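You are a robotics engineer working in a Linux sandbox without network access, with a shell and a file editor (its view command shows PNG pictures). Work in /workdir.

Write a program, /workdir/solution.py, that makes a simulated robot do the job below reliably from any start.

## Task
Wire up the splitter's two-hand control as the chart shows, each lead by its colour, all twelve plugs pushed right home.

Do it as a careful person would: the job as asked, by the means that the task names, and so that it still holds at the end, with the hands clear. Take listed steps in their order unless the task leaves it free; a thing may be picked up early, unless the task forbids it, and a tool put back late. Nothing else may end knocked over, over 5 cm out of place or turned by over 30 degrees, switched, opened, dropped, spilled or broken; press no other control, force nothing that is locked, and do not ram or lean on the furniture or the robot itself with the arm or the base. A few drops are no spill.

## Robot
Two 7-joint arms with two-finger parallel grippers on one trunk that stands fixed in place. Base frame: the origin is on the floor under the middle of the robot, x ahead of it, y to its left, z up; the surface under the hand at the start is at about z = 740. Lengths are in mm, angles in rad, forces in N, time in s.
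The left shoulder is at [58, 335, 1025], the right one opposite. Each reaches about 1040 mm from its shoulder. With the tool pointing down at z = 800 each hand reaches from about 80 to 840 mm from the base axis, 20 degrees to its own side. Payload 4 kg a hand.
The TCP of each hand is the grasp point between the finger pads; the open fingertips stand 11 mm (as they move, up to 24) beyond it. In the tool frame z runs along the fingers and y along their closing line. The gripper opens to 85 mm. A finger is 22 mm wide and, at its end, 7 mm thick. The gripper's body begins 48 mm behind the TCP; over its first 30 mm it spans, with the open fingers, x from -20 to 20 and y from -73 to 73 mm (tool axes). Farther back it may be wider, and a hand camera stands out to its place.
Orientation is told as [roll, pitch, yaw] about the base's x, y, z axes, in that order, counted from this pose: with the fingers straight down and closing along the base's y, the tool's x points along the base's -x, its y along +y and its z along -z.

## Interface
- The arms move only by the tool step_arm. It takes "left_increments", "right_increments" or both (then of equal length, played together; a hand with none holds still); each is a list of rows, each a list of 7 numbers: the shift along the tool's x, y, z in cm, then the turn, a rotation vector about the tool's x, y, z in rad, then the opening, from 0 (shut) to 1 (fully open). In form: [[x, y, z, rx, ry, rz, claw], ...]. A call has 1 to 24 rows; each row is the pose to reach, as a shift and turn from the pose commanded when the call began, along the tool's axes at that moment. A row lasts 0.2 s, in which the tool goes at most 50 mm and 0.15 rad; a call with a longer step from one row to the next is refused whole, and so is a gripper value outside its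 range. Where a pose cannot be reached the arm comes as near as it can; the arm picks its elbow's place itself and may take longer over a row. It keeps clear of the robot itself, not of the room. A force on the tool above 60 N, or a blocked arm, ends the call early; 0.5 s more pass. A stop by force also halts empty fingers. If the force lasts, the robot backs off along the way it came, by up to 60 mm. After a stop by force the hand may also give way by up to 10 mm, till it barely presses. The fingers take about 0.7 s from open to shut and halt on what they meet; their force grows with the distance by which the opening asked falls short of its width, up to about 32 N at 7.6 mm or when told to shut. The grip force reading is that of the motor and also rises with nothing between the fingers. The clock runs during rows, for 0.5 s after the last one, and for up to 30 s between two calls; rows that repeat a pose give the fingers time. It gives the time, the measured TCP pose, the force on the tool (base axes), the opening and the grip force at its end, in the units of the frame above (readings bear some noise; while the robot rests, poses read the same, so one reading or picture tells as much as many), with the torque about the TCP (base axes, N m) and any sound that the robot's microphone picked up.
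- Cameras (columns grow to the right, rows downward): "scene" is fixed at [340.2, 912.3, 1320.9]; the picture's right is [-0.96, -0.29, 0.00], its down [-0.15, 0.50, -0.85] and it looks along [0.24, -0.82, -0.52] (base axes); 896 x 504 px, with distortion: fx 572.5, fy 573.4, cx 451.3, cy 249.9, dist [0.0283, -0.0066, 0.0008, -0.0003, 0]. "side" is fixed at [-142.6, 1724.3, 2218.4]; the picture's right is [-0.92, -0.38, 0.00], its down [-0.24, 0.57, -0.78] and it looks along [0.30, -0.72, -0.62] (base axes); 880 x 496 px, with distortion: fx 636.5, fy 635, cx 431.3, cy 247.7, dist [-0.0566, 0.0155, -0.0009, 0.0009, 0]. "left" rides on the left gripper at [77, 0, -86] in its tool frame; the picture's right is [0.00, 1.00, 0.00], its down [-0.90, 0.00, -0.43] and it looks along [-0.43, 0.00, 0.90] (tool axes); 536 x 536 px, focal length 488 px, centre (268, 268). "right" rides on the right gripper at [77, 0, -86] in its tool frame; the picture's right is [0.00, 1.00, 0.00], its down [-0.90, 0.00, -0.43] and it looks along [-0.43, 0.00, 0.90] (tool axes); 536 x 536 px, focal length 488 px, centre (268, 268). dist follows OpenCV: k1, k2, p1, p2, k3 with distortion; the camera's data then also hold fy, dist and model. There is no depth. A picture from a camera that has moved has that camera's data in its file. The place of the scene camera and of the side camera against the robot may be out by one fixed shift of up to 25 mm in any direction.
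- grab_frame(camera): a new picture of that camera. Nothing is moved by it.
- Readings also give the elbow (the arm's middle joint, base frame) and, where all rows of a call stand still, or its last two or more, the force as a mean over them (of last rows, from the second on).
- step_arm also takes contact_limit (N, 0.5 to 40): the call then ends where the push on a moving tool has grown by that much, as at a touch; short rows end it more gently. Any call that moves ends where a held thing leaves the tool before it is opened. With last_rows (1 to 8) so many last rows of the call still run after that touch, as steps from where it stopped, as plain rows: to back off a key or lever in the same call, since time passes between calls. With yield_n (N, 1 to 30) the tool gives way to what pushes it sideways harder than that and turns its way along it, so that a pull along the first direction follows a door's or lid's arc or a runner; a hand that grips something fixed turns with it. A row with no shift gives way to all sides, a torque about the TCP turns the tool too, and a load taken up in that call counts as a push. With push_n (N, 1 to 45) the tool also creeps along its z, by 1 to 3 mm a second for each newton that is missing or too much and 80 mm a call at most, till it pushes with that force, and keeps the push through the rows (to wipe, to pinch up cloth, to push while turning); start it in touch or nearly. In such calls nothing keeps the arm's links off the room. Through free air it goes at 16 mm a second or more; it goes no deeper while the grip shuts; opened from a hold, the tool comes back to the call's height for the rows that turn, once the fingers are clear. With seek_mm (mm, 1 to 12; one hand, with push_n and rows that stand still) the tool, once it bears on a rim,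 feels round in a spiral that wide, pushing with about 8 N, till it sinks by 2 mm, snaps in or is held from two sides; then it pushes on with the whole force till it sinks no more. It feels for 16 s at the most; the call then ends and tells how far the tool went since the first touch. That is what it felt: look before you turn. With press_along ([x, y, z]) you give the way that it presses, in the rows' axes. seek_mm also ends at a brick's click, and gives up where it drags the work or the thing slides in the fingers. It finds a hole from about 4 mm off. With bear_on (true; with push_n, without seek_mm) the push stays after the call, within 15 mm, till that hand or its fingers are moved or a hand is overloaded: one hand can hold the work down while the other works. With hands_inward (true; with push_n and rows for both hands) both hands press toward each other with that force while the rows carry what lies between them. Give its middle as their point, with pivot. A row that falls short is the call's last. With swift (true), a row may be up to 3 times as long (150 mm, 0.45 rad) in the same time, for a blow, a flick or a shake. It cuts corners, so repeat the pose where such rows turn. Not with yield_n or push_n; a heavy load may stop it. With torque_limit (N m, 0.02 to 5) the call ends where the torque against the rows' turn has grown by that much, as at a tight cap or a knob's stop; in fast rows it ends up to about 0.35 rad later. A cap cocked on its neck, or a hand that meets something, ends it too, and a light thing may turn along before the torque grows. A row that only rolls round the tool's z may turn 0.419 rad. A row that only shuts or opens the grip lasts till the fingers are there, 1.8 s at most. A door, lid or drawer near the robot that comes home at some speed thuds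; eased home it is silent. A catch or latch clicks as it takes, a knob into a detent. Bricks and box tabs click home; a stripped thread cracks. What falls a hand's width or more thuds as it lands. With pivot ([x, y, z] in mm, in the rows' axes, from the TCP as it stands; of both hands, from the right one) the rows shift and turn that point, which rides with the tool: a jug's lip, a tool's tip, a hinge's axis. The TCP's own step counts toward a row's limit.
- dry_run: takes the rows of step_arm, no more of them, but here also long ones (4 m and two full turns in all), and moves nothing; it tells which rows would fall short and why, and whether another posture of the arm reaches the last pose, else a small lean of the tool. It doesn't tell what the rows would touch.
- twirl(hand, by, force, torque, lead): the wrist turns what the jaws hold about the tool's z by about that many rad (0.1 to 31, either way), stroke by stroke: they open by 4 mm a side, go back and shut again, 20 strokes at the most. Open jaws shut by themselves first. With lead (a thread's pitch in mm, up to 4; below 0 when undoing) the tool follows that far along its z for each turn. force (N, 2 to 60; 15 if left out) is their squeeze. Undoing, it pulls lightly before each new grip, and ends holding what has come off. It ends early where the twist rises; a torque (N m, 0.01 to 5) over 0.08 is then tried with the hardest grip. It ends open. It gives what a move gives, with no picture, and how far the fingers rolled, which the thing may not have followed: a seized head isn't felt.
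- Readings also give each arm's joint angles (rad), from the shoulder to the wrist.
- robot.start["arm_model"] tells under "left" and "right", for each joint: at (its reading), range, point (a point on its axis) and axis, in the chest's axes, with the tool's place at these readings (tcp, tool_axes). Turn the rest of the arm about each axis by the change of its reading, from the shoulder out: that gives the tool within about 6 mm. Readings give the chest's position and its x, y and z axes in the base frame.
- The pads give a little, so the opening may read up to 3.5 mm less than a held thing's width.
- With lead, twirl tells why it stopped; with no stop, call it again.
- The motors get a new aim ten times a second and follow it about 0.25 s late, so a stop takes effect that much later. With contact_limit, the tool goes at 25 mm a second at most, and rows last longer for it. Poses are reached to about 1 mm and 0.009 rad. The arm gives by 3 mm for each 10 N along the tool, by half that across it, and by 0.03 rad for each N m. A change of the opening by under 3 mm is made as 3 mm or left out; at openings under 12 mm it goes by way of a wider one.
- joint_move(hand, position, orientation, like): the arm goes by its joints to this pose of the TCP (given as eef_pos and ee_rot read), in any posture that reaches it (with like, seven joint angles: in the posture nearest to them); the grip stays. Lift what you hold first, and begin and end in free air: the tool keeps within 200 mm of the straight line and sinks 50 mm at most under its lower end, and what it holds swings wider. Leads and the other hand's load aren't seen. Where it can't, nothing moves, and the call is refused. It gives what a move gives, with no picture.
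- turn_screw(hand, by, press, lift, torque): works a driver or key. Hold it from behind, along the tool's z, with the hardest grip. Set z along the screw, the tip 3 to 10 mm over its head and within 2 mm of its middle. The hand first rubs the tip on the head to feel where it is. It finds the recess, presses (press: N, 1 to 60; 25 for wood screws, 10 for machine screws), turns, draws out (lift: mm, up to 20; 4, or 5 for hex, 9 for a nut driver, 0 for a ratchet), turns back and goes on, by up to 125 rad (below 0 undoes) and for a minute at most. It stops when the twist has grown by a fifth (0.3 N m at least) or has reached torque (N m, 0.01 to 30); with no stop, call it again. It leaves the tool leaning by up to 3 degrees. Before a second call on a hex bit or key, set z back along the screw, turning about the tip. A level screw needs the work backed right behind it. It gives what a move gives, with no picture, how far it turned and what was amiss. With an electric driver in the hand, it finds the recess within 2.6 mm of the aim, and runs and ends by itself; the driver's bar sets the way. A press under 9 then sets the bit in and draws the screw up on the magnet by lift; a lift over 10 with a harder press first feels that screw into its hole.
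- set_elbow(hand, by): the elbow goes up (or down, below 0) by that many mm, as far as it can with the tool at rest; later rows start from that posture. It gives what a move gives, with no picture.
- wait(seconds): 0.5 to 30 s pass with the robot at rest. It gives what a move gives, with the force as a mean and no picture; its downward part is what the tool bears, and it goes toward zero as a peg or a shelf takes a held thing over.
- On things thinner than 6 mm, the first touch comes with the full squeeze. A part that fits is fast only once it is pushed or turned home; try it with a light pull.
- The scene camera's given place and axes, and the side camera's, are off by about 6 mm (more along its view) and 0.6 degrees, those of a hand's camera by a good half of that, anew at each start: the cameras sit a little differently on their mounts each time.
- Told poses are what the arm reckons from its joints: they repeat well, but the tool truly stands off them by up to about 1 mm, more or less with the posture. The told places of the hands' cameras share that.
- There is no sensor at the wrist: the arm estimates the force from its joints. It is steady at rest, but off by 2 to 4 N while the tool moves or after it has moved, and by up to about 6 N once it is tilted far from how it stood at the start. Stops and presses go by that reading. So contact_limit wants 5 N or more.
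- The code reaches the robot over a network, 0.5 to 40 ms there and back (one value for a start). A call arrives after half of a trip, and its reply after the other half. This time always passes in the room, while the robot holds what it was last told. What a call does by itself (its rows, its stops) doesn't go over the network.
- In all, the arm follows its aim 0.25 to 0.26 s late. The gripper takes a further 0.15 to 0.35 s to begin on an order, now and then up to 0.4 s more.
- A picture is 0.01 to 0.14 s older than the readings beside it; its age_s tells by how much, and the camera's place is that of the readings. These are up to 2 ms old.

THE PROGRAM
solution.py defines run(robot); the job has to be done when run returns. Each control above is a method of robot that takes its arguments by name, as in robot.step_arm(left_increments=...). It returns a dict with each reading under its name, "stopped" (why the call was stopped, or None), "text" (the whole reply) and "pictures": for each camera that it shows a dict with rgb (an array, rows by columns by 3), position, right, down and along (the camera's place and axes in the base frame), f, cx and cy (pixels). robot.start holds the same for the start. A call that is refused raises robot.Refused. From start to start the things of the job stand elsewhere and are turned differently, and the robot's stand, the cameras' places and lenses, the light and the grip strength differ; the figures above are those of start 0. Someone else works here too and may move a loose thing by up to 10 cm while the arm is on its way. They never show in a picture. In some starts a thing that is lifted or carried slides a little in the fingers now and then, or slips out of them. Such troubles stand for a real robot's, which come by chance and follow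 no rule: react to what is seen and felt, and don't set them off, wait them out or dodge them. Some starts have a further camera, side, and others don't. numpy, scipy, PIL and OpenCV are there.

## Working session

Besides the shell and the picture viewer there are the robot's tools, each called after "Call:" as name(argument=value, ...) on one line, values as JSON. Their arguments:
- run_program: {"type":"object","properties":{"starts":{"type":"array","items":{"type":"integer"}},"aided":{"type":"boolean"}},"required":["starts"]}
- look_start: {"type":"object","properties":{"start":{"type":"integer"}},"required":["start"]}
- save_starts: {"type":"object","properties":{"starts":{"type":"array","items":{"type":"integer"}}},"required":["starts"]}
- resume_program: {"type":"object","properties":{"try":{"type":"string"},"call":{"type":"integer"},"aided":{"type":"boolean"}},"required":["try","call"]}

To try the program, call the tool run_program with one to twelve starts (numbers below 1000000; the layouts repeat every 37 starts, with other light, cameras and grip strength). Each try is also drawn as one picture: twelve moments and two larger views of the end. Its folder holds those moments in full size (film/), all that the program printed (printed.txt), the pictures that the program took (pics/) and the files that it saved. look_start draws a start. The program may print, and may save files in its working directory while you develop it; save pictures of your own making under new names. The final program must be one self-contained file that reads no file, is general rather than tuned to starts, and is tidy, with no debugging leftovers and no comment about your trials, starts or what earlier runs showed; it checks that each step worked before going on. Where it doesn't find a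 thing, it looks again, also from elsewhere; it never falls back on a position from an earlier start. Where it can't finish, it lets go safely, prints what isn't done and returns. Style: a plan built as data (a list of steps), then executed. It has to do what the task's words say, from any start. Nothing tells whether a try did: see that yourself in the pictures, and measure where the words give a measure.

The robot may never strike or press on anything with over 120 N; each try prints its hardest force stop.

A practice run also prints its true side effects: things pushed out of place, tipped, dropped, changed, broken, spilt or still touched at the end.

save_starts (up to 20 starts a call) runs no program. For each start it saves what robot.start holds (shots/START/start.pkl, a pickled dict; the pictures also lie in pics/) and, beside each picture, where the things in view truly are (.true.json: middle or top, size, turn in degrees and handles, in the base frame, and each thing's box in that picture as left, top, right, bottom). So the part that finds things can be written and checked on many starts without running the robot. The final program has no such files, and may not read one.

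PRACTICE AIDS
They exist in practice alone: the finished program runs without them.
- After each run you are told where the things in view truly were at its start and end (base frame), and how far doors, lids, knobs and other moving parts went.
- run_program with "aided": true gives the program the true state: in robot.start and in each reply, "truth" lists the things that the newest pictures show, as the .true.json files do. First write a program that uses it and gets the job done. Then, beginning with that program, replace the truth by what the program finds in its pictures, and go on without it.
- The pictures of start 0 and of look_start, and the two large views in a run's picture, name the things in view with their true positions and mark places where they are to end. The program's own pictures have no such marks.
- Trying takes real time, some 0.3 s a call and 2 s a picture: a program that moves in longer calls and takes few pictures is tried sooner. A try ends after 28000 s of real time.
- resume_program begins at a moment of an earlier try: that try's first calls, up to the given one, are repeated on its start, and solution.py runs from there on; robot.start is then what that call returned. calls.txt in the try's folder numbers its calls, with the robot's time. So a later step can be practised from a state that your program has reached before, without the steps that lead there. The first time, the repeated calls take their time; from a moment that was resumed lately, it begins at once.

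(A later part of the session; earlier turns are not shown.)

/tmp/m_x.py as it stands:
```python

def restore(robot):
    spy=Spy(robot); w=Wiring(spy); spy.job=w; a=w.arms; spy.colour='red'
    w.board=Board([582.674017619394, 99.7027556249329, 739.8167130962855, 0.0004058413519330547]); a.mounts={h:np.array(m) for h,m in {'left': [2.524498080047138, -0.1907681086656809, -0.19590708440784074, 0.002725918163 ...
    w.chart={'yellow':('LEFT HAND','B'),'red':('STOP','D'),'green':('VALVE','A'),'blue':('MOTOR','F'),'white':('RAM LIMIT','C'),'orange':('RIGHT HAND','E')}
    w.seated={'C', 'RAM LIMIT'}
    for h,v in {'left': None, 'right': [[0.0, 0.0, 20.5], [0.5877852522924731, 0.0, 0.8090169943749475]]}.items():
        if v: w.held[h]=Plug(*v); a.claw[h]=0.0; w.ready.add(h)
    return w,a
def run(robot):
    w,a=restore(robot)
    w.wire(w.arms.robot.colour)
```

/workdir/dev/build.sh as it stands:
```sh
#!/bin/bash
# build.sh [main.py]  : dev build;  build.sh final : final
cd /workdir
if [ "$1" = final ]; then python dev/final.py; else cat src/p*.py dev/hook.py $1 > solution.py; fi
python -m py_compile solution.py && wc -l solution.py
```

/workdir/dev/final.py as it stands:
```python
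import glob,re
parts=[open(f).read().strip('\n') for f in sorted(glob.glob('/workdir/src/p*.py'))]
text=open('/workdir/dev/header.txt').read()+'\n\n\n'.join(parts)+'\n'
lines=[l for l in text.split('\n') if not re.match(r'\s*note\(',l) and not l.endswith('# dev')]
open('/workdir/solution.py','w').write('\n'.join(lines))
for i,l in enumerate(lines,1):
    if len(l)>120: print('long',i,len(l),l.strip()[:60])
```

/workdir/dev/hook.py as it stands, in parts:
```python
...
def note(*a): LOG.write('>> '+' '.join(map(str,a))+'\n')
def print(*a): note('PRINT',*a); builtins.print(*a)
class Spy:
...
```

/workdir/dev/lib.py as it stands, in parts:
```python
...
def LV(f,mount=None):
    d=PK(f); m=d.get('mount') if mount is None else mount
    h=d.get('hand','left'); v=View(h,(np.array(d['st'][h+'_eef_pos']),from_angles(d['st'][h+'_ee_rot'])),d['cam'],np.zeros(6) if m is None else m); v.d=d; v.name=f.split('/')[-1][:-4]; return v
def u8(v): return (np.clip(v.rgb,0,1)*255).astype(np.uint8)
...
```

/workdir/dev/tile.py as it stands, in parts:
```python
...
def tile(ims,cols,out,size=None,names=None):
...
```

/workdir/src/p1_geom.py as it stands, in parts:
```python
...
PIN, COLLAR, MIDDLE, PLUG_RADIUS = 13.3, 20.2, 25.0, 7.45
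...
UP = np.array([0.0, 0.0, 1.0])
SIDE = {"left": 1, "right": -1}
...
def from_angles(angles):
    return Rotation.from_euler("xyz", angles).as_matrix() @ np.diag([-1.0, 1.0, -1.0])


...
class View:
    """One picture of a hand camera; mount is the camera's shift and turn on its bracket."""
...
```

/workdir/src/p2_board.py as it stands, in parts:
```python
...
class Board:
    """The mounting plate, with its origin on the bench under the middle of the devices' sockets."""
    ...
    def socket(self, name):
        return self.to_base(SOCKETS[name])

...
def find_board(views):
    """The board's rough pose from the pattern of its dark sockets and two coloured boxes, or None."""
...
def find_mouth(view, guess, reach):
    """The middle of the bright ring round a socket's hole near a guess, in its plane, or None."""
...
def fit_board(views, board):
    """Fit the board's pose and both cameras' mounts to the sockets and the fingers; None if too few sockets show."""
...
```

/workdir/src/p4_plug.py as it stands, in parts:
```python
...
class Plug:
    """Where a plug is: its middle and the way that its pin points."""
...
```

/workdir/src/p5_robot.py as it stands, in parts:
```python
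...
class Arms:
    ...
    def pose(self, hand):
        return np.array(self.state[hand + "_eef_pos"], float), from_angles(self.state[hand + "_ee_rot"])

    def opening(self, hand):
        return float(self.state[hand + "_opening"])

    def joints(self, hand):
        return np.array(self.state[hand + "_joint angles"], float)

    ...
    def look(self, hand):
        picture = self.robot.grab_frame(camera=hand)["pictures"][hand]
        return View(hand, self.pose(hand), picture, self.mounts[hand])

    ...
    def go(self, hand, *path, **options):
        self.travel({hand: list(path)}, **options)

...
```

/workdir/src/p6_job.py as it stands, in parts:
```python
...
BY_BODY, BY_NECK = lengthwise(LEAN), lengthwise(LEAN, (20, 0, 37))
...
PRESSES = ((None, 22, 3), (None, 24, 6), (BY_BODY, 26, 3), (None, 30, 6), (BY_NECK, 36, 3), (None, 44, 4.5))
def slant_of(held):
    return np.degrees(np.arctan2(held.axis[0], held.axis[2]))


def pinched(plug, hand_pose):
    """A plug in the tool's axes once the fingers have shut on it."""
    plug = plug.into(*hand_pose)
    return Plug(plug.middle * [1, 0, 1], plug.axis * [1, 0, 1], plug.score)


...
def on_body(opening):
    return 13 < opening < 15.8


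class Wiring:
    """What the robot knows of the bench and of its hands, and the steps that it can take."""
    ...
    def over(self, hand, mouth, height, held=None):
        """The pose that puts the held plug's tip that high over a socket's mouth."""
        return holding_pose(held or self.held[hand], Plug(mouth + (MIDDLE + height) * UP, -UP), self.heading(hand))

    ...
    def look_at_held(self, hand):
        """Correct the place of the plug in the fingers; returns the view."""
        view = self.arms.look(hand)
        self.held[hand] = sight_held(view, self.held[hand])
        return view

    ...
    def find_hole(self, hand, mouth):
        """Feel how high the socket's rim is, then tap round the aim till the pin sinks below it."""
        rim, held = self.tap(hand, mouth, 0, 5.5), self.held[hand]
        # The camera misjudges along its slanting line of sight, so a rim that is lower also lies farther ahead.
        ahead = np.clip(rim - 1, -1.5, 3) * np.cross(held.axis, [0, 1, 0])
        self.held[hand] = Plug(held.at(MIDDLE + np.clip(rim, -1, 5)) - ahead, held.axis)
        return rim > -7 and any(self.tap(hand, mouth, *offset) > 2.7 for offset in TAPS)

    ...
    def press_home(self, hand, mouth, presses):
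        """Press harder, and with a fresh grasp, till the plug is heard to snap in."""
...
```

Call:
run_program(starts=[3019,0,1,2], aided=true)

```text
start 3019: the program ran to its end; ended at 1975 s after 212 calls; force stops 0; side effects: none; picture: runs/040_start3019/film.png
truly, at the start (base frame, mm): green lead middle [649.0, 363.0, 743.0]; green plug middle [529.0, 404.0, 747.0], turned -101.0 degrees; green plug middle [522.0, 371.0, 747.0], turned -101.0 degrees; yellow lead middle [526.0, -433.0, 743.0]; yellow plug middle [414.0, -373.0, 747.0], turned -110.0 degrees; yellow plug middle [402.0, -405.0, 747.0], turned -110.0 degrees; white lead middle [559.0, 290.0, 754.0]; white plug middle [454.0, 334.0, 747.0], turned -128.0 degrees; white plug middle [433.0, 307.0, 747.0], turned -128.0 degrees; red lead middle [456.0, -210.0, 747.0]; red plug middle [413.0, -98.0, 747.0], turned -102.0 degrees; red plug middle [406.0, -131.0, 747.0], turned -102.0 degrees; orange lead middle [573.0, 568.0, 743.0]; orange plug middle [455.0, 519.0, 747.0], turned -60.0 degrees; orange plug middle [472.0, 490.0, 747.0], turned -60.0 degrees; blue lead middle [530.0, -228.0, 743.0]
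truly, at the end (base frame, mm): green lead middle [649.0, 363.0, 743.0]; green plug middle [529.0, 404.0, 747.0], turned -101.0 degrees; green plug middle [522.0, 371.0, 747.0], turned -101.0 degrees; yellow lead middle [526.0, -433.0, 743.0]; yellow plug middle [414.0, -373.0, 747.0], turned -110.0 degrees; yellow plug middle [402.0, -405.0, 747.0], turned -110.0 degrees; white lead middle [559.0, 290.0, 754.0]; white plug middle [454.0, 334.0, 747.0], turned -128.0 degrees; white plug middle [433.0, 307.0, 747.0], turned -128.0 degrees; red lead middle [456.0, -210.0, 747.0]; red plug middle [413.0, -98.0, 747.0], turned -102.0 degrees; red plug middle [406.0, -131.0, 747.0], turned -102.0 degrees; orange lead middle [573.0, 568.0, 743.0]; orange plug middle [455.0, 519.0, 747.0], turned -60.0 degrees; orange plug middle [472.0, 490.0, 747.0], turned -60.0 degrees; blue lead middle [530.0, -228.0, 743.0]
own left refused [1, 1, 1, 1, 1, 1, 1, 1]

start 0: the program ran to its end; ended at 1920 s after 200 calls; force stops 0; side effects: none; picture: runs/040_start0/film.png
truly, at the start (base frame, mm): green lead middle [605.0, 405.0, 743.0]; green plug middle [479.0, 420.0, 747.0], turned -89.0 degrees; green plug middle [479.0, 386.0, 747.0], turned -89.0 degrees; yellow lead middle [621.0, -466.0, 743.0]; yellow plug middle [514.0, -397.0, 747.0], turned -116.0 degrees; yellow plug middle [499.0, -427.0, 747.0], turned -116.0 degrees; white lead middle [740.0, 292.0, 743.0]; white plug middle [630.0, 337.0, 747.0], turned -123.0 degrees; white plug middle [612.0, 308.0, 747.0], turned -123.0 degrees; red lead middle [602.0, -226.0, 743.0]; red plug middle [476.0, -212.0, 747.0], turned -89.0 degrees; red plug middle [476.0, -246.0, 747.0], turned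 -89.0 degrees; orange lead middle [725.0, 529.0, 743.0]; orange plug middle [604.0, 487.0, 747.0], turned -64.0 degrees; orange plug middle [620.0, 457.0, 747.0], turned -64.0 degrees; blue lead middle [706.0, -290.0, 743.0]
truly, at the end (base frame, mm): green lead middle [605.0, 405.0, 743.0]; green plug middle [479.0, 420.0, 747.0], turned -89.0 degrees; green plug middle [479.0, 386.0, 747.0], turned -89.0 degrees; yellow lead middle [621.0, -466.0, 743.0]; yellow plug middle [514.0, -397.0, 747.0], turned -116.0 degrees; yellow plug middle [499.0, -427.0, 747.0], turned -116.0 degrees; white lead middle [740.0, 292.0, 743.0]; white plug middle [630.0, 337.0, 747.0], turned -123.0 degrees; white plug middle [612.0, 308.0, 747.0], turned -123.0 degrees; red lead middle [602.0, -226.0, 743.0]; red plug middle [476.0, -212.0, 747.0], turned -89.0 degrees; red plug middle [476.0, -246.0, 747.0], turned -89.0 degrees; orange lead middle [725.0, 529.0, 743.0]; orange plug middle [604.0, 487.0, 747.0], turned -64.0 degrees; orange plug middle [620.0, 457.0, 747.0], turned -64.0 degrees; blue lead middle [706.0, -290.0, 743.0]
1018 left refused [1, 1, 1, 1, 1, 1, 1, 1]

start 1: the program ran to its end; ended at 1724 s after 184 calls; force stops 0; side effects: none; picture: runs/040_start1/film.png
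truly, at the start (base frame, mm): green lead middle [578.0, 296.0, 743.0]; green plug middle [453.0, 317.0, 747.0], turned -92.0 degrees; green plug middle [451.0, 283.0, 747.0], turned -92.0 degrees; yellow lead middle [506.0, -473.0, 743.0]; yellow plug middle [381.0, -449.0, 747.0], turned -93.0 degrees; yellow plug middle [379.0, -483.0, 747.0], turned -93.0 degrees; white lead middle [625.0, 203.0, 745.0]; white plug middle [542.0, 230.0, 747.0], turned -99.0 degrees; white plug middle [536.0, 197.0, 747.0], turned -99.0 degrees; red lead middle [626.0, -330.0, 743.0]; red plug middle [502.0, -302.0, 747.0], turned -95.0 degrees; red plug middle [499.0, -336.0, 747.0], turned -95.0 degrees; orange lead middle [537.0, 425.0, 743.0]; orange plug middle [413.0, 399.0, 747.0], turned -71.0 degrees; orange plug middle [424.0, 367.0, 747.0], turned -71.0 degrees; blue lead middle [512.0, -360.0, 743.0]
truly, at the end (base frame, mm): green lead middle [578.0, 296.0, 743.0]; green plug middle [453.0, 317.0, 747.0], turned -92.0 degrees; green plug middle [451.0, 283.0, 747.0], turned -92.0 degrees; yellow lead middle [506.0, -473.0, 743.0]; yellow plug middle [381.0, -449.0, 747.0], turned -93.0 degrees; yellow plug middle [379.0, -483.0, 747.0], turned -93.0 degrees; white lead middle [625.0, 203.0, 745.0]; white plug middle [542.0, 230.0, 747.0], turned -99.0 degrees; white plug middle [536.0, 197.0, 747.0], turned -99.0 degrees; red lead middle [626.0, -330.0, 743.0]; red plug middle [502.0, -302.0, 747.0], turned -95.0 degrees; red plug middle [499.0, -336.0, 747.0], turned -95.0 degrees; orange lead middle [537.0, 425.0, 743.0]; orange plug middle [413.0, 399.0, 747.0], turned -71.0 degrees; orange plug middle [424.0, 367.0, 747.0], turned -71.0 degrees; blue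 lead middle [512.0, -360.0, 743.0]

start 2: the program ran to its end; ended at 1704 s after 184 calls; force stops 0; side effects: none; picture: runs/040_start2/film.png
truly, at the start (base frame, mm): green lead middle [695.0, 259.0, 743.0]; green plug middle [578.0, 308.0, 747.0], turned -105.0 degrees; green plug middle [569.0, 275.0, 747.0], turned -105.0 degrees; yellow lead middle [733.0, -490.0, 743.0]; yellow plug middle [618.0, -545.0, 747.0], turned -57.0 degrees; yellow plug middle [636.0, -574.0, 747.0], turned -57.0 degrees; white lead middle [546.0, 168.0, 768.0]; white plug middle [446.0, 232.0, 747.0], turned -113.0 degrees; white plug middle [432.0, 201.0, 747.0], turned -113.0 degrees; red lead middle [631.0, -328.0, 744.0]; red plug middle [509.0, -299.0, 747.0], turned -96.0 degrees; red plug middle [503.0, -323.0, 747.0], turned -94.0 degrees; orange lead middle [562.0, 327.0, 743.0]; orange plug middle [469.0, 314.0, 747.0], turned -127.0 degrees; orange plug middle [448.0, 287.0, 747.0], turned -127.0 degrees; blue lead middle [586.0, -361.0, 743.0]
truly, at the end (base frame, mm): green lead middle [695.0, 259.0, 743.0]; green plug middle [578.0, 308.0, 747.0], turned -105.0 degrees; green plug middle [569.0, 275.0, 747.0], turned -105.0 degrees; yellow lead middle [733.0, -490.0, 743.0]; yellow plug middle [618.0, -545.0, 747.0], turned -57.0 degrees; yellow plug middle [636.0, -574.0, 747.0], turned -57.0 degrees; white lead middle [546.0, 168.0, 768.0]; white plug middle [446.0, 232.0, 747.0], turned -113.0 degrees; white plug middle [432.0, 201.0, 747.0], turned -113.0 degrees; red lead middle [631.0, -328.0, 744.0]; red plug middle [509.0, -299.0, 747.0], turned -96.0 degrees; red plug middle [503.0, -323.0, 747.0], turned -94.0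 degrees; orange lead middle [562.0, 327.0, 743.0]; orange plug middle [469.0, 314.0, 747.0], turned -127.0 degrees; orange plug middle [448.0, 287.0, 747.0], turned -127.0 degrees; blue lead middle [586.0, -361.0, 743.0]
```

```bash
cd /workdir; cat > dev/rec.py <<'E'
import sys
for run in sys.argv[1:]:
    L=[l.split() for l in open(run+'/calls.txt')]
    print(run,[(L[i][0],L[i][1]) for i in range(1,len(L)) if L[i][3]=='wait' and float(L[i][1])-float(L[i-1][1])<1.6])
E
python dev/rec.py runs/038_start2062 runs/038_start3004 runs/038_start3001 runs/038_start3012; cat dev/t37.py; cat dev/tile.py; ls runs/038_start2062/film
```

```text
runs/038_start2062 [('489', '866.4')]
runs/038_start3004 [('381', '696.3'), ('517', '945.0'), ('519', '947.9'), ('526', '964.3'), ('564', '1018.4'), ('579', '1054.6'), ('597', '1088.9'), ('612', '1120.6'), ('635', '1162.8')]
runs/038_start3001 [('363', '650.8')]
runs/038_start3012 [('52', '102.6')]
from lib import *
import subprocess
run=sys.argv[1]; out=[]
for i,n in enumerate(sys.argv[2:]):
    v=LV(glob.glob(f'runs/{run}/p{int(n):04d}_*.pkl')[0]); im=u8(v); cv2.imwrite(f'/tmp/{n}.png',im[...,::-1]); out.append(f'/tmp/{n}.png')
subprocess.run(['python','dev/tile.py','4','400']+out)
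import sys, cv2, numpy as np, pickle
def tile(ims,cols,out,size=None,names=None):
    r=[]
    for i,im in enumerate(ims):
        im=np.ascontiguousarray(im)
        if size: im=cv2.resize(im,(size,int(size*im.shape[0]/im.shape[1])),interpolation=cv2.INTER_AREA if size<im.shape[1] else cv2.INTER_CUBIC)
        im=im.copy()
        if names: cv2.putText(im,str(names[i]),(4,16),0,.55,(0,255,255),1,cv2.LINE_AA)
        r.append(im)
    h=max(i.shape[0] for i in r); w=max(i.shape[1] for i in r)
    r=[cv2.copyMakeBorder(i,0,h-i.shape[0],0,w-i.shape[1],cv2.BORDER_CONSTANT) for i in r]
    while len(r)%cols: r.append(r[0]*0)
    cv2.imwrite(out,np.vstack([np.hstack(r[i:i+cols]) for i in range(0,len(r),cols)])[:,:,::-1])
if __name__=='__main__':
    cols=int(sys.argv[1]); size=int(sys.argv[2]); fs=sys.argv[3:]
    ims=[]
    for f in fs:
        if f.endswith('.pkl'): im=pickle.load(open(f,'rb'))['cam']['rgb']; ims.append(im if im.ndim==3 else cv2.imdecode(im,1))
        else: ims.append(cv2.imread(f)[:,:,::-1])
    tile(ims,cols,'/workdir/view/t.png',size,[f.split('/')[-1].split('.')[0] for f in fs])
00_0s.png
01_48s.png
02_87s.png
03_136s.png
04_207s.png
05_288s.png
06_445s.png
07_611s.png
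08_795s.png
09_935s.png
10_1093s.png
11_1215s.png
```

```bash
cd /workdir; sed -n 468,500p runs/038_start2062/calls.txt | tr '\n' ';'; echo; ls runs/038_start2062/pics | grep png | awk -F_ '$1>440 && $1<560' | tr '\n' ' '; echo; sed -n 365,385p runs/038_start3004/calls.txt | tr '\n' ';'; echo;  sed -n 480,530p runs/038_start3004/calls.txt | tr '\n' ';'; echo; ls runs/038_start3004/pics | grep png | awk -F_ '$1>330 && $1<700' | tr '\n' ' '
```

```text
468 832.6 s step_arm;469 833.4 s step_arm;470 834.5 s step_arm;471 836.0 s step_arm;472 836.0 s grab_frame;473 841.3 s step_arm;474 842.6 s step_arm;475 844.5 s step_arm;476 846.4 s step_arm;477 846.4 s grab_frame;478 848.0 s step_arm;479 849.7 s step_arm;480 851.4 s step_arm;481 853.1 s step_arm;482 854.9 s step_arm;483 856.6 s step_arm;484 858.3 s step_arm;485 860.0 s step_arm;486 861.7 s step_arm;487 863.4 s step_arm;488 864.9 s step_arm;489 866.4 s wait;490 868.6 s joint_move;491 869.4 s joint_move;492 873.3 s step_arm;493 875.8 s step_arm;494 876.9 s step_arm;495 879.8 s step_arm;496 880.5 s step_arm;497 883.4 s step_arm;498 884.1 s step_arm;499 886.6 s step_arm;500 888.3 s step_arm;
442_left.png 443_right.png 445_right.png 447_right.png 455_left.png 457_left.png 459_left.png 461_left.png 463_left.png 465_left.png 468_left.png 470_left.png 472_left.png 474_left.png 477_left.png 489_right.png 491_right.png 494_right.png 496_right.png 498_right.png 500_right.png 502_right.png 505_right.png 511_right.png 521_right.png 527_left.png 
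365 664.9 s step_arm;366 664.9 s grab_frame;367 670.3 s step_arm;368 671.6 s step_arm;369 673.8 s step_arm;370 676.5 s step_arm;371 676.6 s grab_frame;372 678.2 s step_arm;373 679.9 s step_arm;374 681.7 s step_arm;375 684.6 s step_arm;376 685.4 s step_arm;377 689.9 s step_arm;378 690.7 s step_arm;379 693.2 s step_arm;380 694.8 s step_arm;381 696.3 s wait;382 698.8 s joint_move;383 699.6 s joint_move;384 702.7 s step_arm;385 705.1 s step_arm;
480 877.9 s step_arm;481 879.5 s step_arm;482 880.6 s step_arm;483 882.6 s step_arm;484 884.2 s set_elbow;485 886.3 s step_arm;486 887.7 s step_arm;487 890.4 s step_arm;488 892.2 s step_arm;489 894.1 s joint_move;490 899.7 s wait;491 899.7 s grab_frame;492 902.4 s wait;493 902.5 s grab_frame;494 906.3 s wait;495 906.4 s grab_frame;496 908.2 s step_arm;497 908.2 s grab_frame;498 910.0 s step_arm;499 910.0 s grab_frame;500 912.7 s dry_run;501 915.7 s step_arm;502 915.7 s grab_frame;503 917.6 s step_arm;504 919.4 s step_arm;505 921.1 s step_arm;506 922.9 s step_arm;507 926.2 s step_arm;508 926.3 s grab_frame;509 927.9 s step_arm;510 929.7 s step_arm;511 931.4 s step_arm;512 934.4 s step_arm;513 935.1 s step_arm;514 939.7 s step_arm;515 940.4 s step_arm;516 943.5 s step_arm;517 945.0 s wait;518 946.4 s step_arm;519 947.9 s wait;520 953.2 s step_arm;521 954.0 s step_arm;522 955.5 s step_arm;523 958.5 s joint_move;524 961.4 s step_arm;525 962.7 s step_arm;526 964.3 s wait;527 966.4 s joint_move;528 967.2 s joint_move;529 968.0 s joint_move;530 968.7 s joint_move;
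336_left.png 337_right.png 339_right.png 341_right.png 349_left.png 351_left.png 353_left.png 355_left.png 358_left.png 360_left.png 362_left.png 365_left.png 378_right.png 380_right.png 382_right.png 384_right.png 386_right.png 388_right.png 390_right.png 395_right.png 401_left.png 412_left.png 417_right.png 447_right.png 449_right.png 451_right.png 453_right.png 455_right.png 458_right.png 464_left.png 475_left.png 480_right.png 493_right.png 500_left.png 501_right.png 503_right.png 505_right.png 513_left.png 515_left.png 517_left.png 519_left.png 521_left.png 523_left.png 525_left.png 527_left.png 530_left.png 543_right.png 545_right.png 547_right.png 549_right.png 551_right.png 554_right.png 560_right.png 587_left.png 588_right.png 590_left.png 592_left.png 604_left.png 605_right.png 607_left.png 608_right.png 610_left.png 611_right.png 614_left.png 616_left.png 627_left.png 628_right.png 630_left.png 632_left.png 645_left.png 646_right.png 648_left.png 650_left.png 661_left.png 662_right.png 664_left.png 666_left.png 677_left.png 678_right.png 680_left.png 681_right.png 683_left.png 684_right.png 687_left.png 690_left.png 
```

```bash
cd /workdir; cat > dev/cp.py <<'E'
"""cp.py RUN FROM TO [cols size]: tile the pictures of these calls"""
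import sys,glob,cv2
sys.path.insert(0,'/workdir/dev')
from tile import tile
run='runs/'+sys.argv[1]; g=[int(l.split()[0]) for l in open(run+'/calls.txt') if 'grab' in l]
fs=sorted((f for f in glob.glob(run+'/pics/*.png') if not f.split('/')[-1].startswith('000')),key=lambda f:int(f.split('/')[-1].split('_')[0]))
assert len(g)==len(fs),(len(g),len(fs))
want=lambda n:any(int(r.split('-')[0])<=n<=int(r.split('-')[-1]) for r in sys.argv[2].split(','))
S=[(n,f) for n,f in zip(g,fs) if want(n)]
cols,size=(int(sys.argv[3]),int(sys.argv[4])) if len(sys.argv)>3 else (4,400)
tile([cv2.imread(f)[...,::-1] for n,f in S],cols,'view/t.png',size,[f'{n} {f.split("/")[-1][:-4]}' for n,f in S]); print([n for n,f in S])
E
python dev/cp.py 038_start2062 455-480 4 400
```

```text
[456, 462, 472, 477]
```

View /workdir/view/t.png

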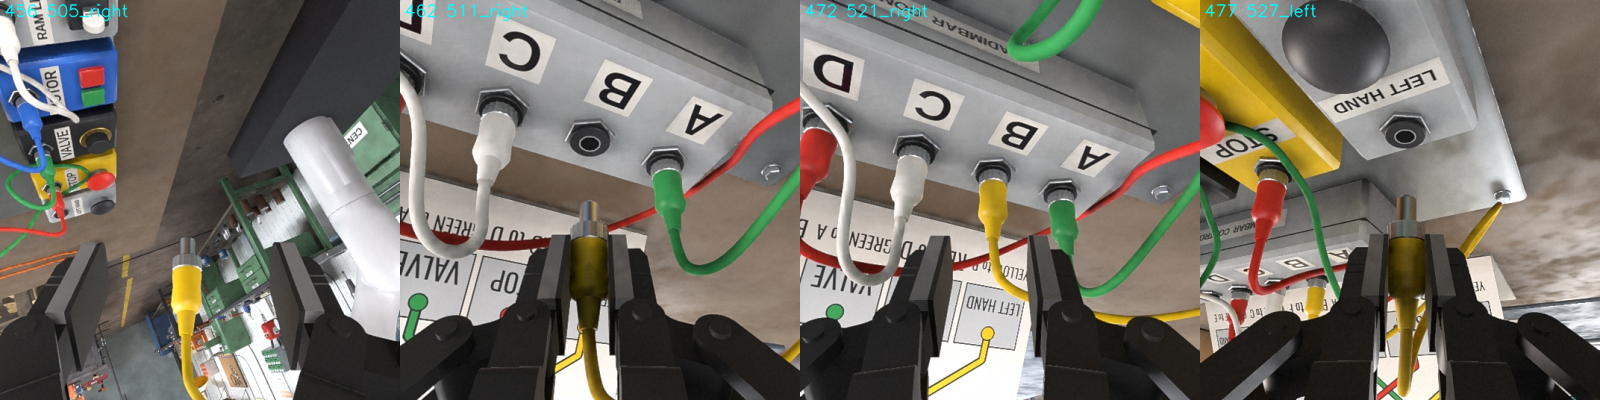

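```bash
cd /workdir; python dev/cp.py 038_start3004 366-371,430-470,502-560 4 400; sed -n 381,480p runs/038_start3004/calls.txt | grep -c step; cat dev/mkx.py
```

```text
[366, 371, 431, 443, 450, 451, 453, 455, 462, 464, 466, 468, 470, 502, 508, 534, 535, 537, 539, 550, 551, 553, 554, 556, 557, 560]
58
# mkx.py RUN PIC BODY : dev build that restores the job's state from a saved picture and runs BODY
import sys,pickle,glob,numpy as np,subprocess
run,n,body=sys.argv[1:4]; fs=sorted(glob.glob(f'runs/{run}/p*.pkl')); d=pickle.load(open([f for f in fs if int(f.split('/p')[-1][:4])<=int(n)][-1],'rb'))
M={}
for f in fs[10:]:
    e=pickle.load(open(f,'rb')); M[e['hand']]=list(map(float,e['mount']))
    if len(M)==2: break
H={h:v and [list(map(float,x)) for x in v] for h,v in d['held'].items()}
open('/tmp/m_x.py','w').write(f'''
def restore(robot):
    spy=Spy(robot); w=Wiring(spy); spy.job=w; a=w.arms; spy.colour={d['colour']!r}
    w.board=Board({list(map(float,d['board']))}); a.mounts={{h:np.array(m) for h,m in {M}.items()}}
    w.chart={{'yellow':('LEFT HAND','B'),'red':('STOP','D'),'green':('VALVE','A'),'blue':('MOTOR','F'),'white':('RAM LIMIT','C'),'orange':('RIGHT HAND','E')}}
    w.seated={d['seated'] or set()}
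    for h,v in {H}.items():
        if v: w.held[h]=Plug(*v); a.claw[h]=0.0; w.ready.add(h)
    return w,a
'''+open(body).read())
subprocess.run(['dev/build.sh','/tmp/m_x.py'])
```

View /workdir/view/t.png

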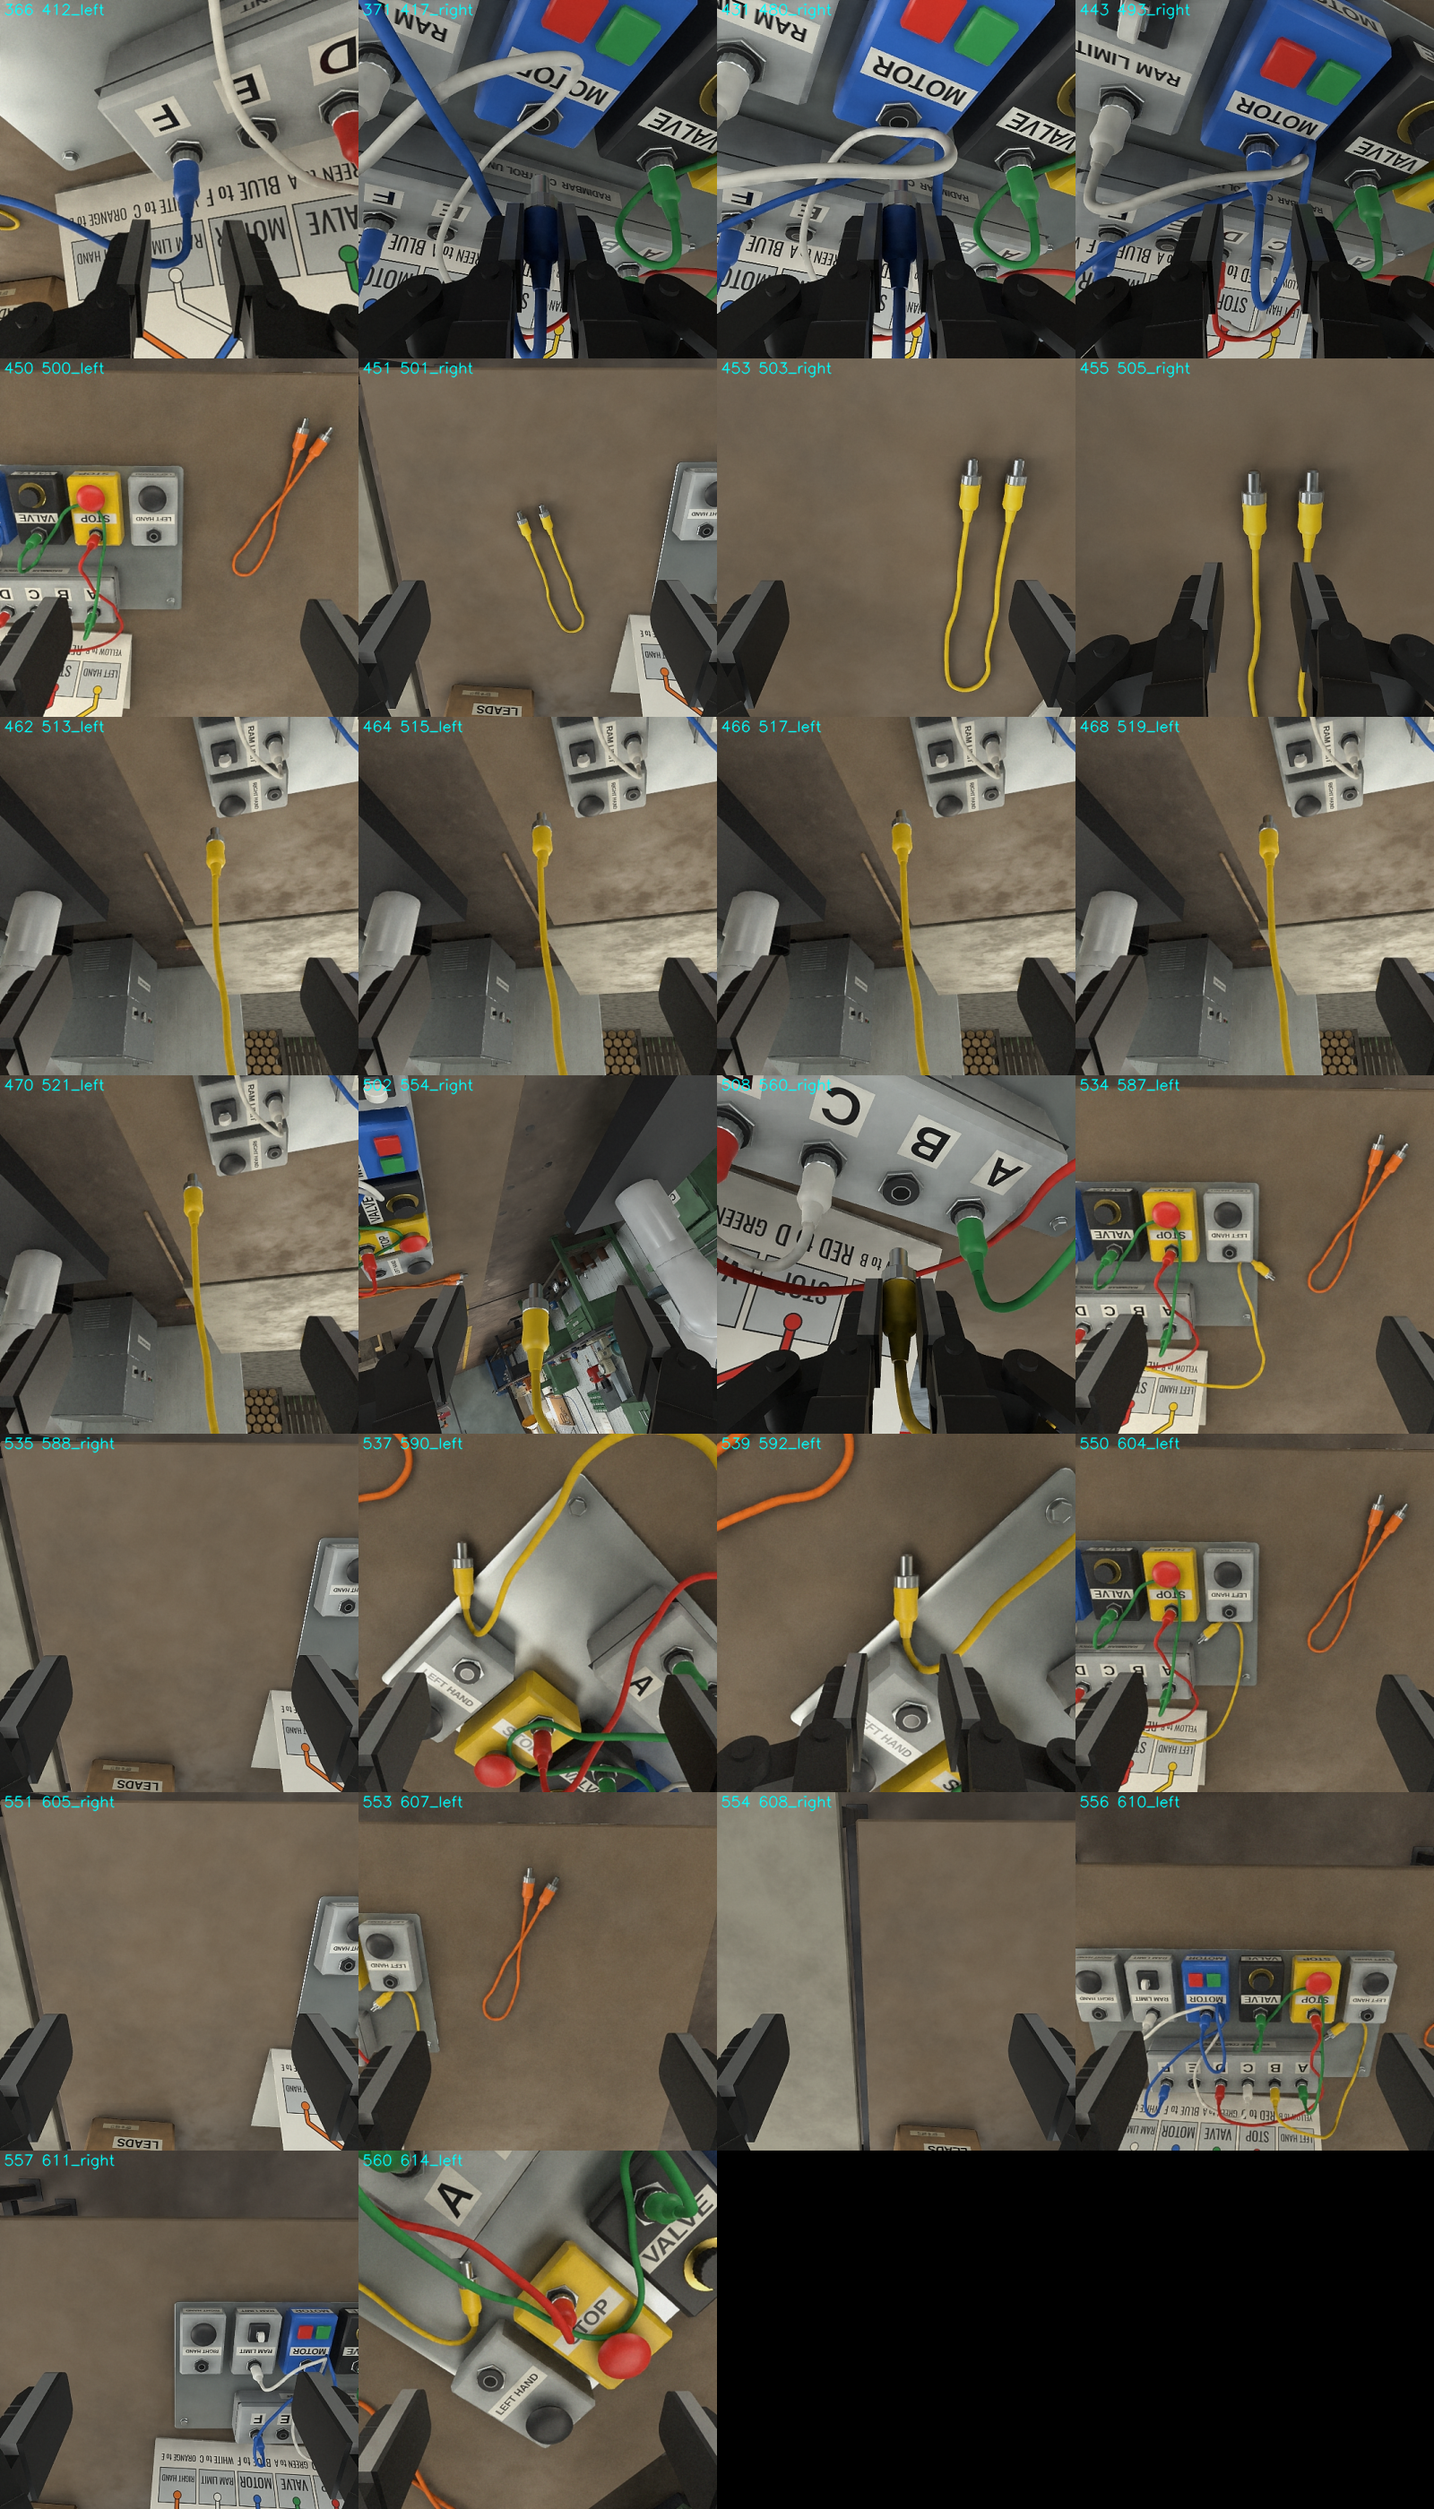

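Call:
save_starts(starts=[2062,3004])

```text
shots/2062: start.pkl, pics/000_scene.true.json, pics/000_right.true.json, pics/000_left.true.json, pics/000_side.true.json
shots/3004: start.pkl, pics/000_scene.true.json, pics/000_right.true.json, pics/000_left.true.json, pics/000_side.true.json
```

```bash
cd /workdir; cat > dev/mkf.py <<'E'
# mkf.py RUN BODY : dev build that restores board and mounts of a final-build run (needs shots/START) and runs BODY
from lib import *
from PIL import Image
import subprocess
run='runs/'+sys.argv[1]; st=pickle.load(open(f'shots/{run.split("start")[1]}/start.pkl','rb'))
def cam(c): return np.array(c['position'],float),Rotation.from_matrix(np.column_stack([c[k] for k in('right','down','along')])).as_matrix()
def load(f):
    c=json.load(open(f)); c['rgb']=np.asarray(Image.open(f[:-5]+'.png').convert('RGB')); h='left' if 'left' in f.split('/')[-1] else 'right'
    p0,R0=cam(st['pictures'][h]); t0,A0=np.array(st[h+'_eef_pos']),from_angles(st[h+'_ee_rot']); p,R=cam(c); A=R@R0.T@A0
    return View(h,(p-A@A0.T@(p0-t0),A),c,np.zeros(6))
fs=sorted((f for f in glob.glob(run+'/pics/*.json') if not f.split('/')[-1].startswith('000')),key=lambda f:int(f.split('/')[-1].split('_')[0]))
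V=[load(f) for f in fs[:6]]; b,M=fit_board(V,find_board(V[:2])); print(b.pose,M)
M={h:list(map(float,m)) for h,m in M.items()}
if len(sys.argv)>2:
  open('/tmp/m_x.py','w').write(f'''
def restore(robot):
    spy=Spy(robot); w=Wiring(spy); spy.job=w; a=w.arms
    w.board=Board({list(map(float,b.pose))}); a.mounts={{h:np.array(m) for h,m in {M}.items()}}
    w.chart={{'yellow':('LEFT HAND','B'),'red':('STOP','D'),'green':('VALVE','A'),'blue':('MOTOR','F'),'white':('RAM LIMIT','C'),'orange':('RIGHT HAND','E')}}
    for h in SIDE:
        if on_body(a.opening(h)): w.held[h]=BY_BODY; a.claw[h]=0.0; w.ready.add(h)
    return w,a
'''+open(sys.argv[2]).read())
  subprocess.run(['dev/build.sh','/tmp/m_x.py'])
E
cat > /tmp/b1.py <<'E'
def run(robot):
    w,a=restore(robot); hand,socket='left','LEFT HAND'; mouth=w.board.socket(socket)
    w.held[hand]=pinched(Plug(mouth+(MIDDLE+35)*UP,-UP),a.pose(hand)); note('held',w.held[hand].middle,slant_of(w.held[hand]))
    seen=find_mouth(w.look_at_held(hand),mouth,3); note('mouth',seen,mouth,w.held[hand].middle); mouth=mouth if seen is None else seen
    a.go(hand,w.over(hand,mouth,4),speed=60); a.look(hand)
    tap=w.tap
    def t(*x):
        r=tap(*x); a.look(hand); return r
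    w.tap=t; a.robot.colour='yellow'
    try: note(w.find_hole(hand,mouth))
    except Trouble as e: note(e)
E
```

```text
(no output)
```

```bash
cd /workdir; python dev/mkf.py 038_start2062 /tmp/b1.py
```

```text
1363 solution.py
[ 5.32395853e+02  9.97180122e+01  7.39994205e+02 -2.56211809e-04] {'left': array([-2.59611527e+00,  2.40769267e+00, -6.95440456e+00,  2.36321704e-03,
       -3.78388191e-03, -1.70707776e-03]), 'right': array([ 3.63187551e+00,  1.22715776e+00, -6.47149203e+00, -2.19274762e-03,
        1.04954055e-04,  4.18199341e-04])}
```

Call:
resume_program(try="038_start2062", call=476, aided=true)

```text
start 2062: the program ran to its end; ended at 864 s after 21 calls; force stops 0; side effects: hc yellow a is still touched; picture: runs/042_start2062/film.png
truly, at the start (base frame, mm): green lead middle [576.0, 448.0, 743.0]; green plug middle [449.0, 464.0, 747.0], turned -90.0 degrees; green plug middle [449.0, 430.0, 747.0], turned -90.0 degrees; yellow lead middle [669.0, -401.0, 743.0]; yellow plug middle [561.0, -333.0, 747.0], turned -114.0 degrees; yellow plug middle [547.0, -364.0, 747.0], turned -114.0 degrees; white lead middle [514.0, 361.0, 743.0]; white plug middle [392.0, 390.0, 747.0], turned -103.0 degrees; white plug middle [385.0, 357.0, 747.0], turned -103.0 degrees; red lead middle [506.0, -225.0, 743.0]; red plug middle [387.0, -179.0, 747.0], turned -101.0 degrees; red plug middle [380.0, -213.0, 747.0], turned -107.0 degrees; orange lead middle [622.0, 576.0, 743.0]; orange plug middle [499.0, 606.0, 747.0], turned -96.0 degrees; orange plug middle [495.0, 572.0, 747.0], turned -96.0 degrees; blue lead middle [599.0, -208.0, 745.0]
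truly, at the end (base frame, mm): green lead middle [555.0, 191.0, 811.0]; green plug middle [649.0, 205.0, 812.0], turned -2.0 degrees; green plug middle [532.0, 139.0, 796.0], turned -74.0 degrees; yellow lead middle [640.0, 261.0, 806.0]; yellow plug middle [536.0, 293.0, 804.0], turned -160.0 degrees; yellow plug middle [649.0, 163.0, 812.0], turned -2.0 degrees; white lead middle [573.0, 45.0, 815.0]; white plug middle [532.0, -17.0, 796.0], turned -24.0 degrees; white plug middle [649.0, 120.0, 812.0], turned -38.0 degrees; red lead middle [643.0, 190.0, 820.0]; red plug middle [532.0, 217.0, 796.0], turned -158.0 degrees; red plug middle [649.0, 79.0, 812.0], turned -11.0 degrees; orange lead middle [622.0, 576.0, 743.0]; orange plug middle [499.0, 606.0, 747.0], turned -96.0 degrees; orange plug middle [495.0, 572.0, 747.0], turned -96.0 degrees; blue lead middle [605.0, -6.0, 802.0]
```

```bash
cd /workdir; cut -c1-210 runs/042_start2062/log.txt; python - <<'E'
import sys; sys.path.insert(0,'dev')
from lib import *
fs=sorted(glob.glob('runs/042_start2062/p*.pkl'))
tile([u8(LV(f))[120:420,120:420] for f in fs],5,'view/t.png',320,[f[-14:-4] for f in fs])
E
```

```text
>> held [-1.08982028 -0.         21.88566663] 33.68997124204512
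#1 pic left look_at_held 
>> held [ 0.  -0.5  0.1] 1.00
>> mouth [532.94581451 294.21800581 783.99420505] [532.44581451 294.71800581 783.99420505] [-1.08982028 -0.5        21.88566663]
#2  t=848/1745 l [521,300,831] F[-1,0,0] op14.4 j[-1.0,1.1,-1.4,2.3,-1.2,-0.8,-1.1] e1215  
#3 pic left  
#4 tap/press t=850/1750 l [524,306,826] F[-4,2,18] op14.4 j[-1.0,1.1,-1.4,2.3,-1.2,-0.8,-1.1] e1209  
>> tap 0 5.5 0.6
#5 pic left find_hole/t [534,301,808]t8 [649,163,812]t0 lerr[1.9,0.3,-0.8]t+7
#6 tap/press t=852/1756 l [522,300,825] F[-2,0,17] op14.4 j[-1.0,1.1,-1.4,2.3,-1.2,-0.8,-1.2] e1208  
>> tap 0 0.2 0.7
#7 pic left find_hole/t [532,295,808]t8 [649,163,812]t0 lerr[1.9,0.2,-0.9]t+7
#8 tap/press t=854/1761 l [523,300,825] F[-3,3,17] op14.4 j[-0.9,1.1,-1.4,2.3,-1.2,-0.8,-1.2] e1207  
>> tap 1.8 0.2 1.0
#9 pic left find_hole/t [534,295,807]t10 [649,163,812]t0 lerr[2.2,0.7,-0.3]t+9
#10 tap/press t=855/1766 l [520,302,826] F[-5,2,18] op14.4 j[-1.0,1.1,-1.4,2.3,-1.2,-0.8,-1.2] e1210  
>> tap -1.8 0.2 0.2
#11 pic left find_hole/t [530,297,808]t10 [649,163,812]t0 lerr[2.4,0.6,-0.7]t+9
#12 tap/press t=857/1772 l [523,302,825] F[-4,2,17] op14.4 j[-1.0,1.1,-1.4,2.3,-1.2,-0.8,-1.2] e1209  
>> tap 0.9 1.7 0.6
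#13 pic left find_hole/t [533,297,808]t10 [649,163,812]t0 lerr[2.2,0.1,-1.0]t+9
#14 tap/press t=859/1776 l [522,300,825] F[-4,3,17] op14.4 j[-0.9,1.1,-1.4,2.3,-1.2,-0.8,-1.2] e1209  
>> tap 0.9 -1.3 1.1
#15 pic left find_hole/t [532,295,808]t11 [649,163,812]t0 lerr[1.7,0.7,-1.3]t+10
#16 tap/press t=860/1782 l [522,302,825] F[-4,3,18] op14.4 j[-1.0,1.1,-1.4,2.3,-1.2,-0.8,-1.2] e1209  
>> tap -0.9 1.7 0.5
#17 pic left find_hole/t [532,298,808]t11 [649,163,812]t0 lerr[2.1,0.7,-0.8]t+10
#18 tap/press t=862/1788 l [520,300,825] F[-5,3,16] op14.4 j[-1.0,1.1,-1.3,2.3,-1.2,-0.8,-1.2] e1212  
>> tap -0.9 -1.3 0.6
#19 pic left find_hole/t [530,296,808]t12 [649,163,812]t0 lerr[2.1,0.9,-0.9]t+11
#20 tap/press t=864/1794 l [525,298,822] F[-2,-2,8] op14.4 j[-0.9,1.1,-1.3,2.3,-1.2,-0.8,-1.2] e1206  
>> tap 3.5 0.2 4.2
#21 pic left find_hole/t [536,293,804]t10 [649,163,812]t0 lerr[1.7,0.3,-0.2]t+9
>> True
```

View /workdir/view/t.png

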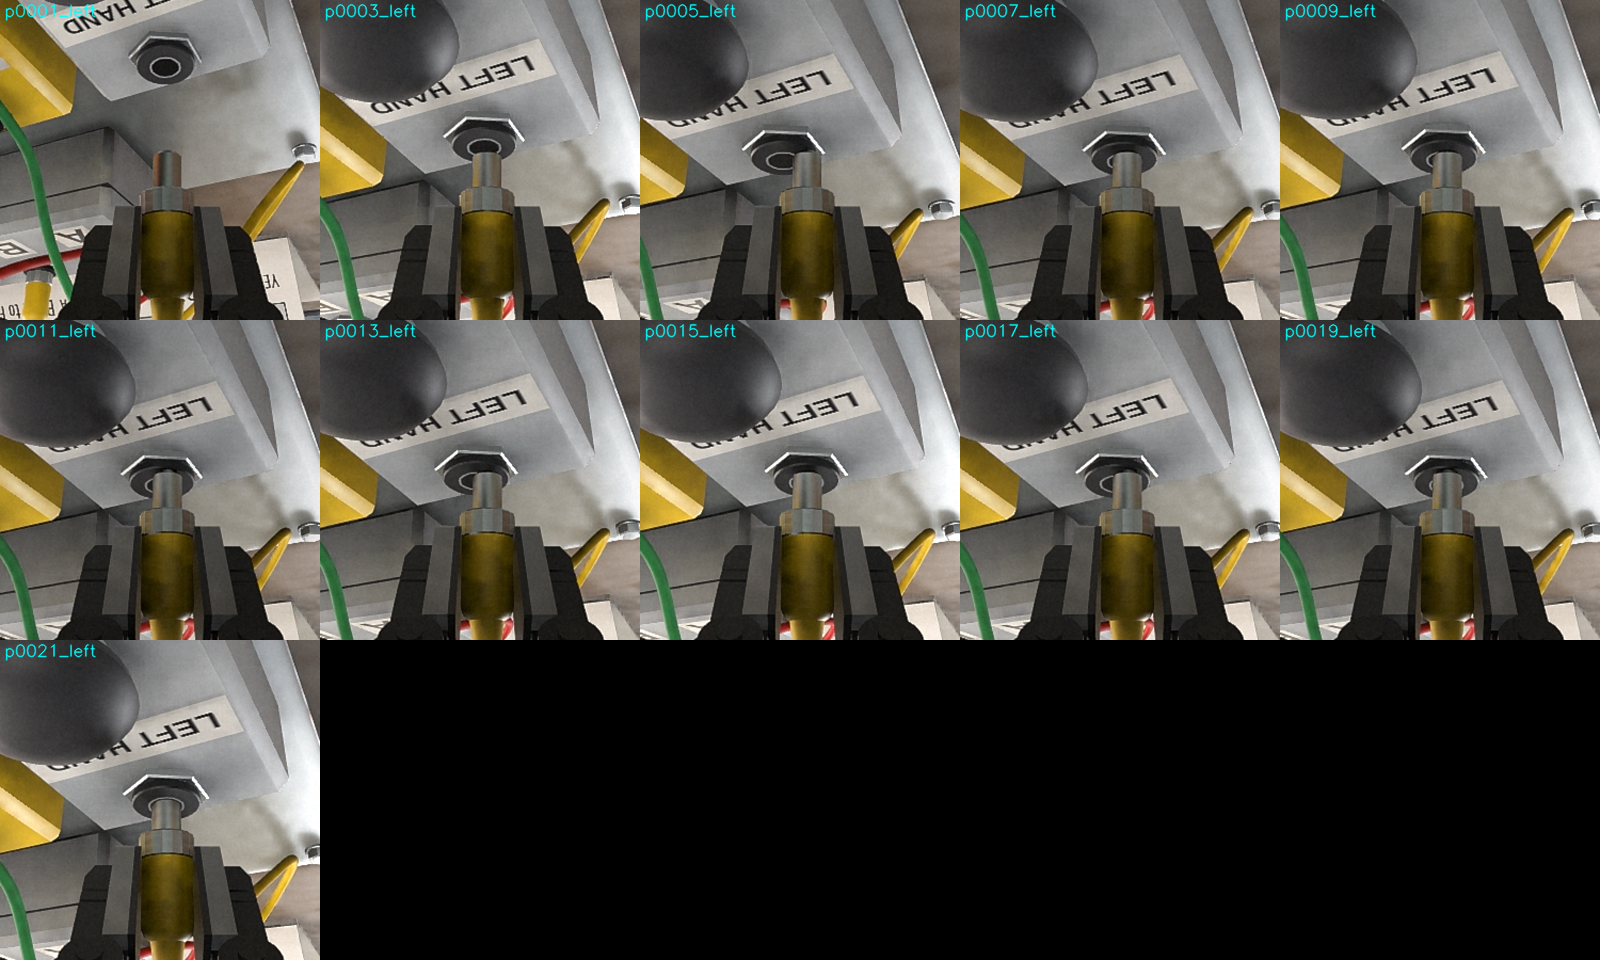

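```bash
cd /workdir; cat > /tmp/b2.py <<'E'
def run(robot):
    w,a=restore(robot); hand,socket='right','B'; mouth=w.board.socket(socket); a.robot.colour='yellow'
    note('start',a.joints('right').round(2),a.joints('left').round(2),a.pose('left')[0],a.state['right_elbow'],a.state['left_elbow'])
    w.held[hand]=pinched(Plug(mouth+(MIDDLE+35)*UP,-UP),a.pose(hand)); note('held',w.held[hand].middle,slant_of(w.held[hand]))
    seen=find_mouth(w.look_at_held(hand),mouth,3); note('mouth',seen,mouth,w.held[hand].middle); mouth=mouth if seen is None else seen
    a.go(hand,w.over(hand,mouth,4),speed=60); a.look(hand)
    rock=w.rock
    def t(*x):
        r=rock(*x); a.look(hand); return r
    w.rock=t
    try: note(w.find_hole(hand,mouth),w.press_home(hand,mouth,PRESSES[:2]))
    except Trouble as e: note(e)
    a.look(hand); a.robot.grab_frame(camera='scene') if 0 else 0
E
python dev/mkf.py 038_start3004 /tmp/b2.py | head -2
```

```text
1365 solution.py
[ 5.82573272e+02  9.94265126e+01  7.39999081e+02 -2.48072218e-03] {'left': array([-2.23521715, -1.74001608,  1.83538296, -0.00286625,  0.00234275,
```

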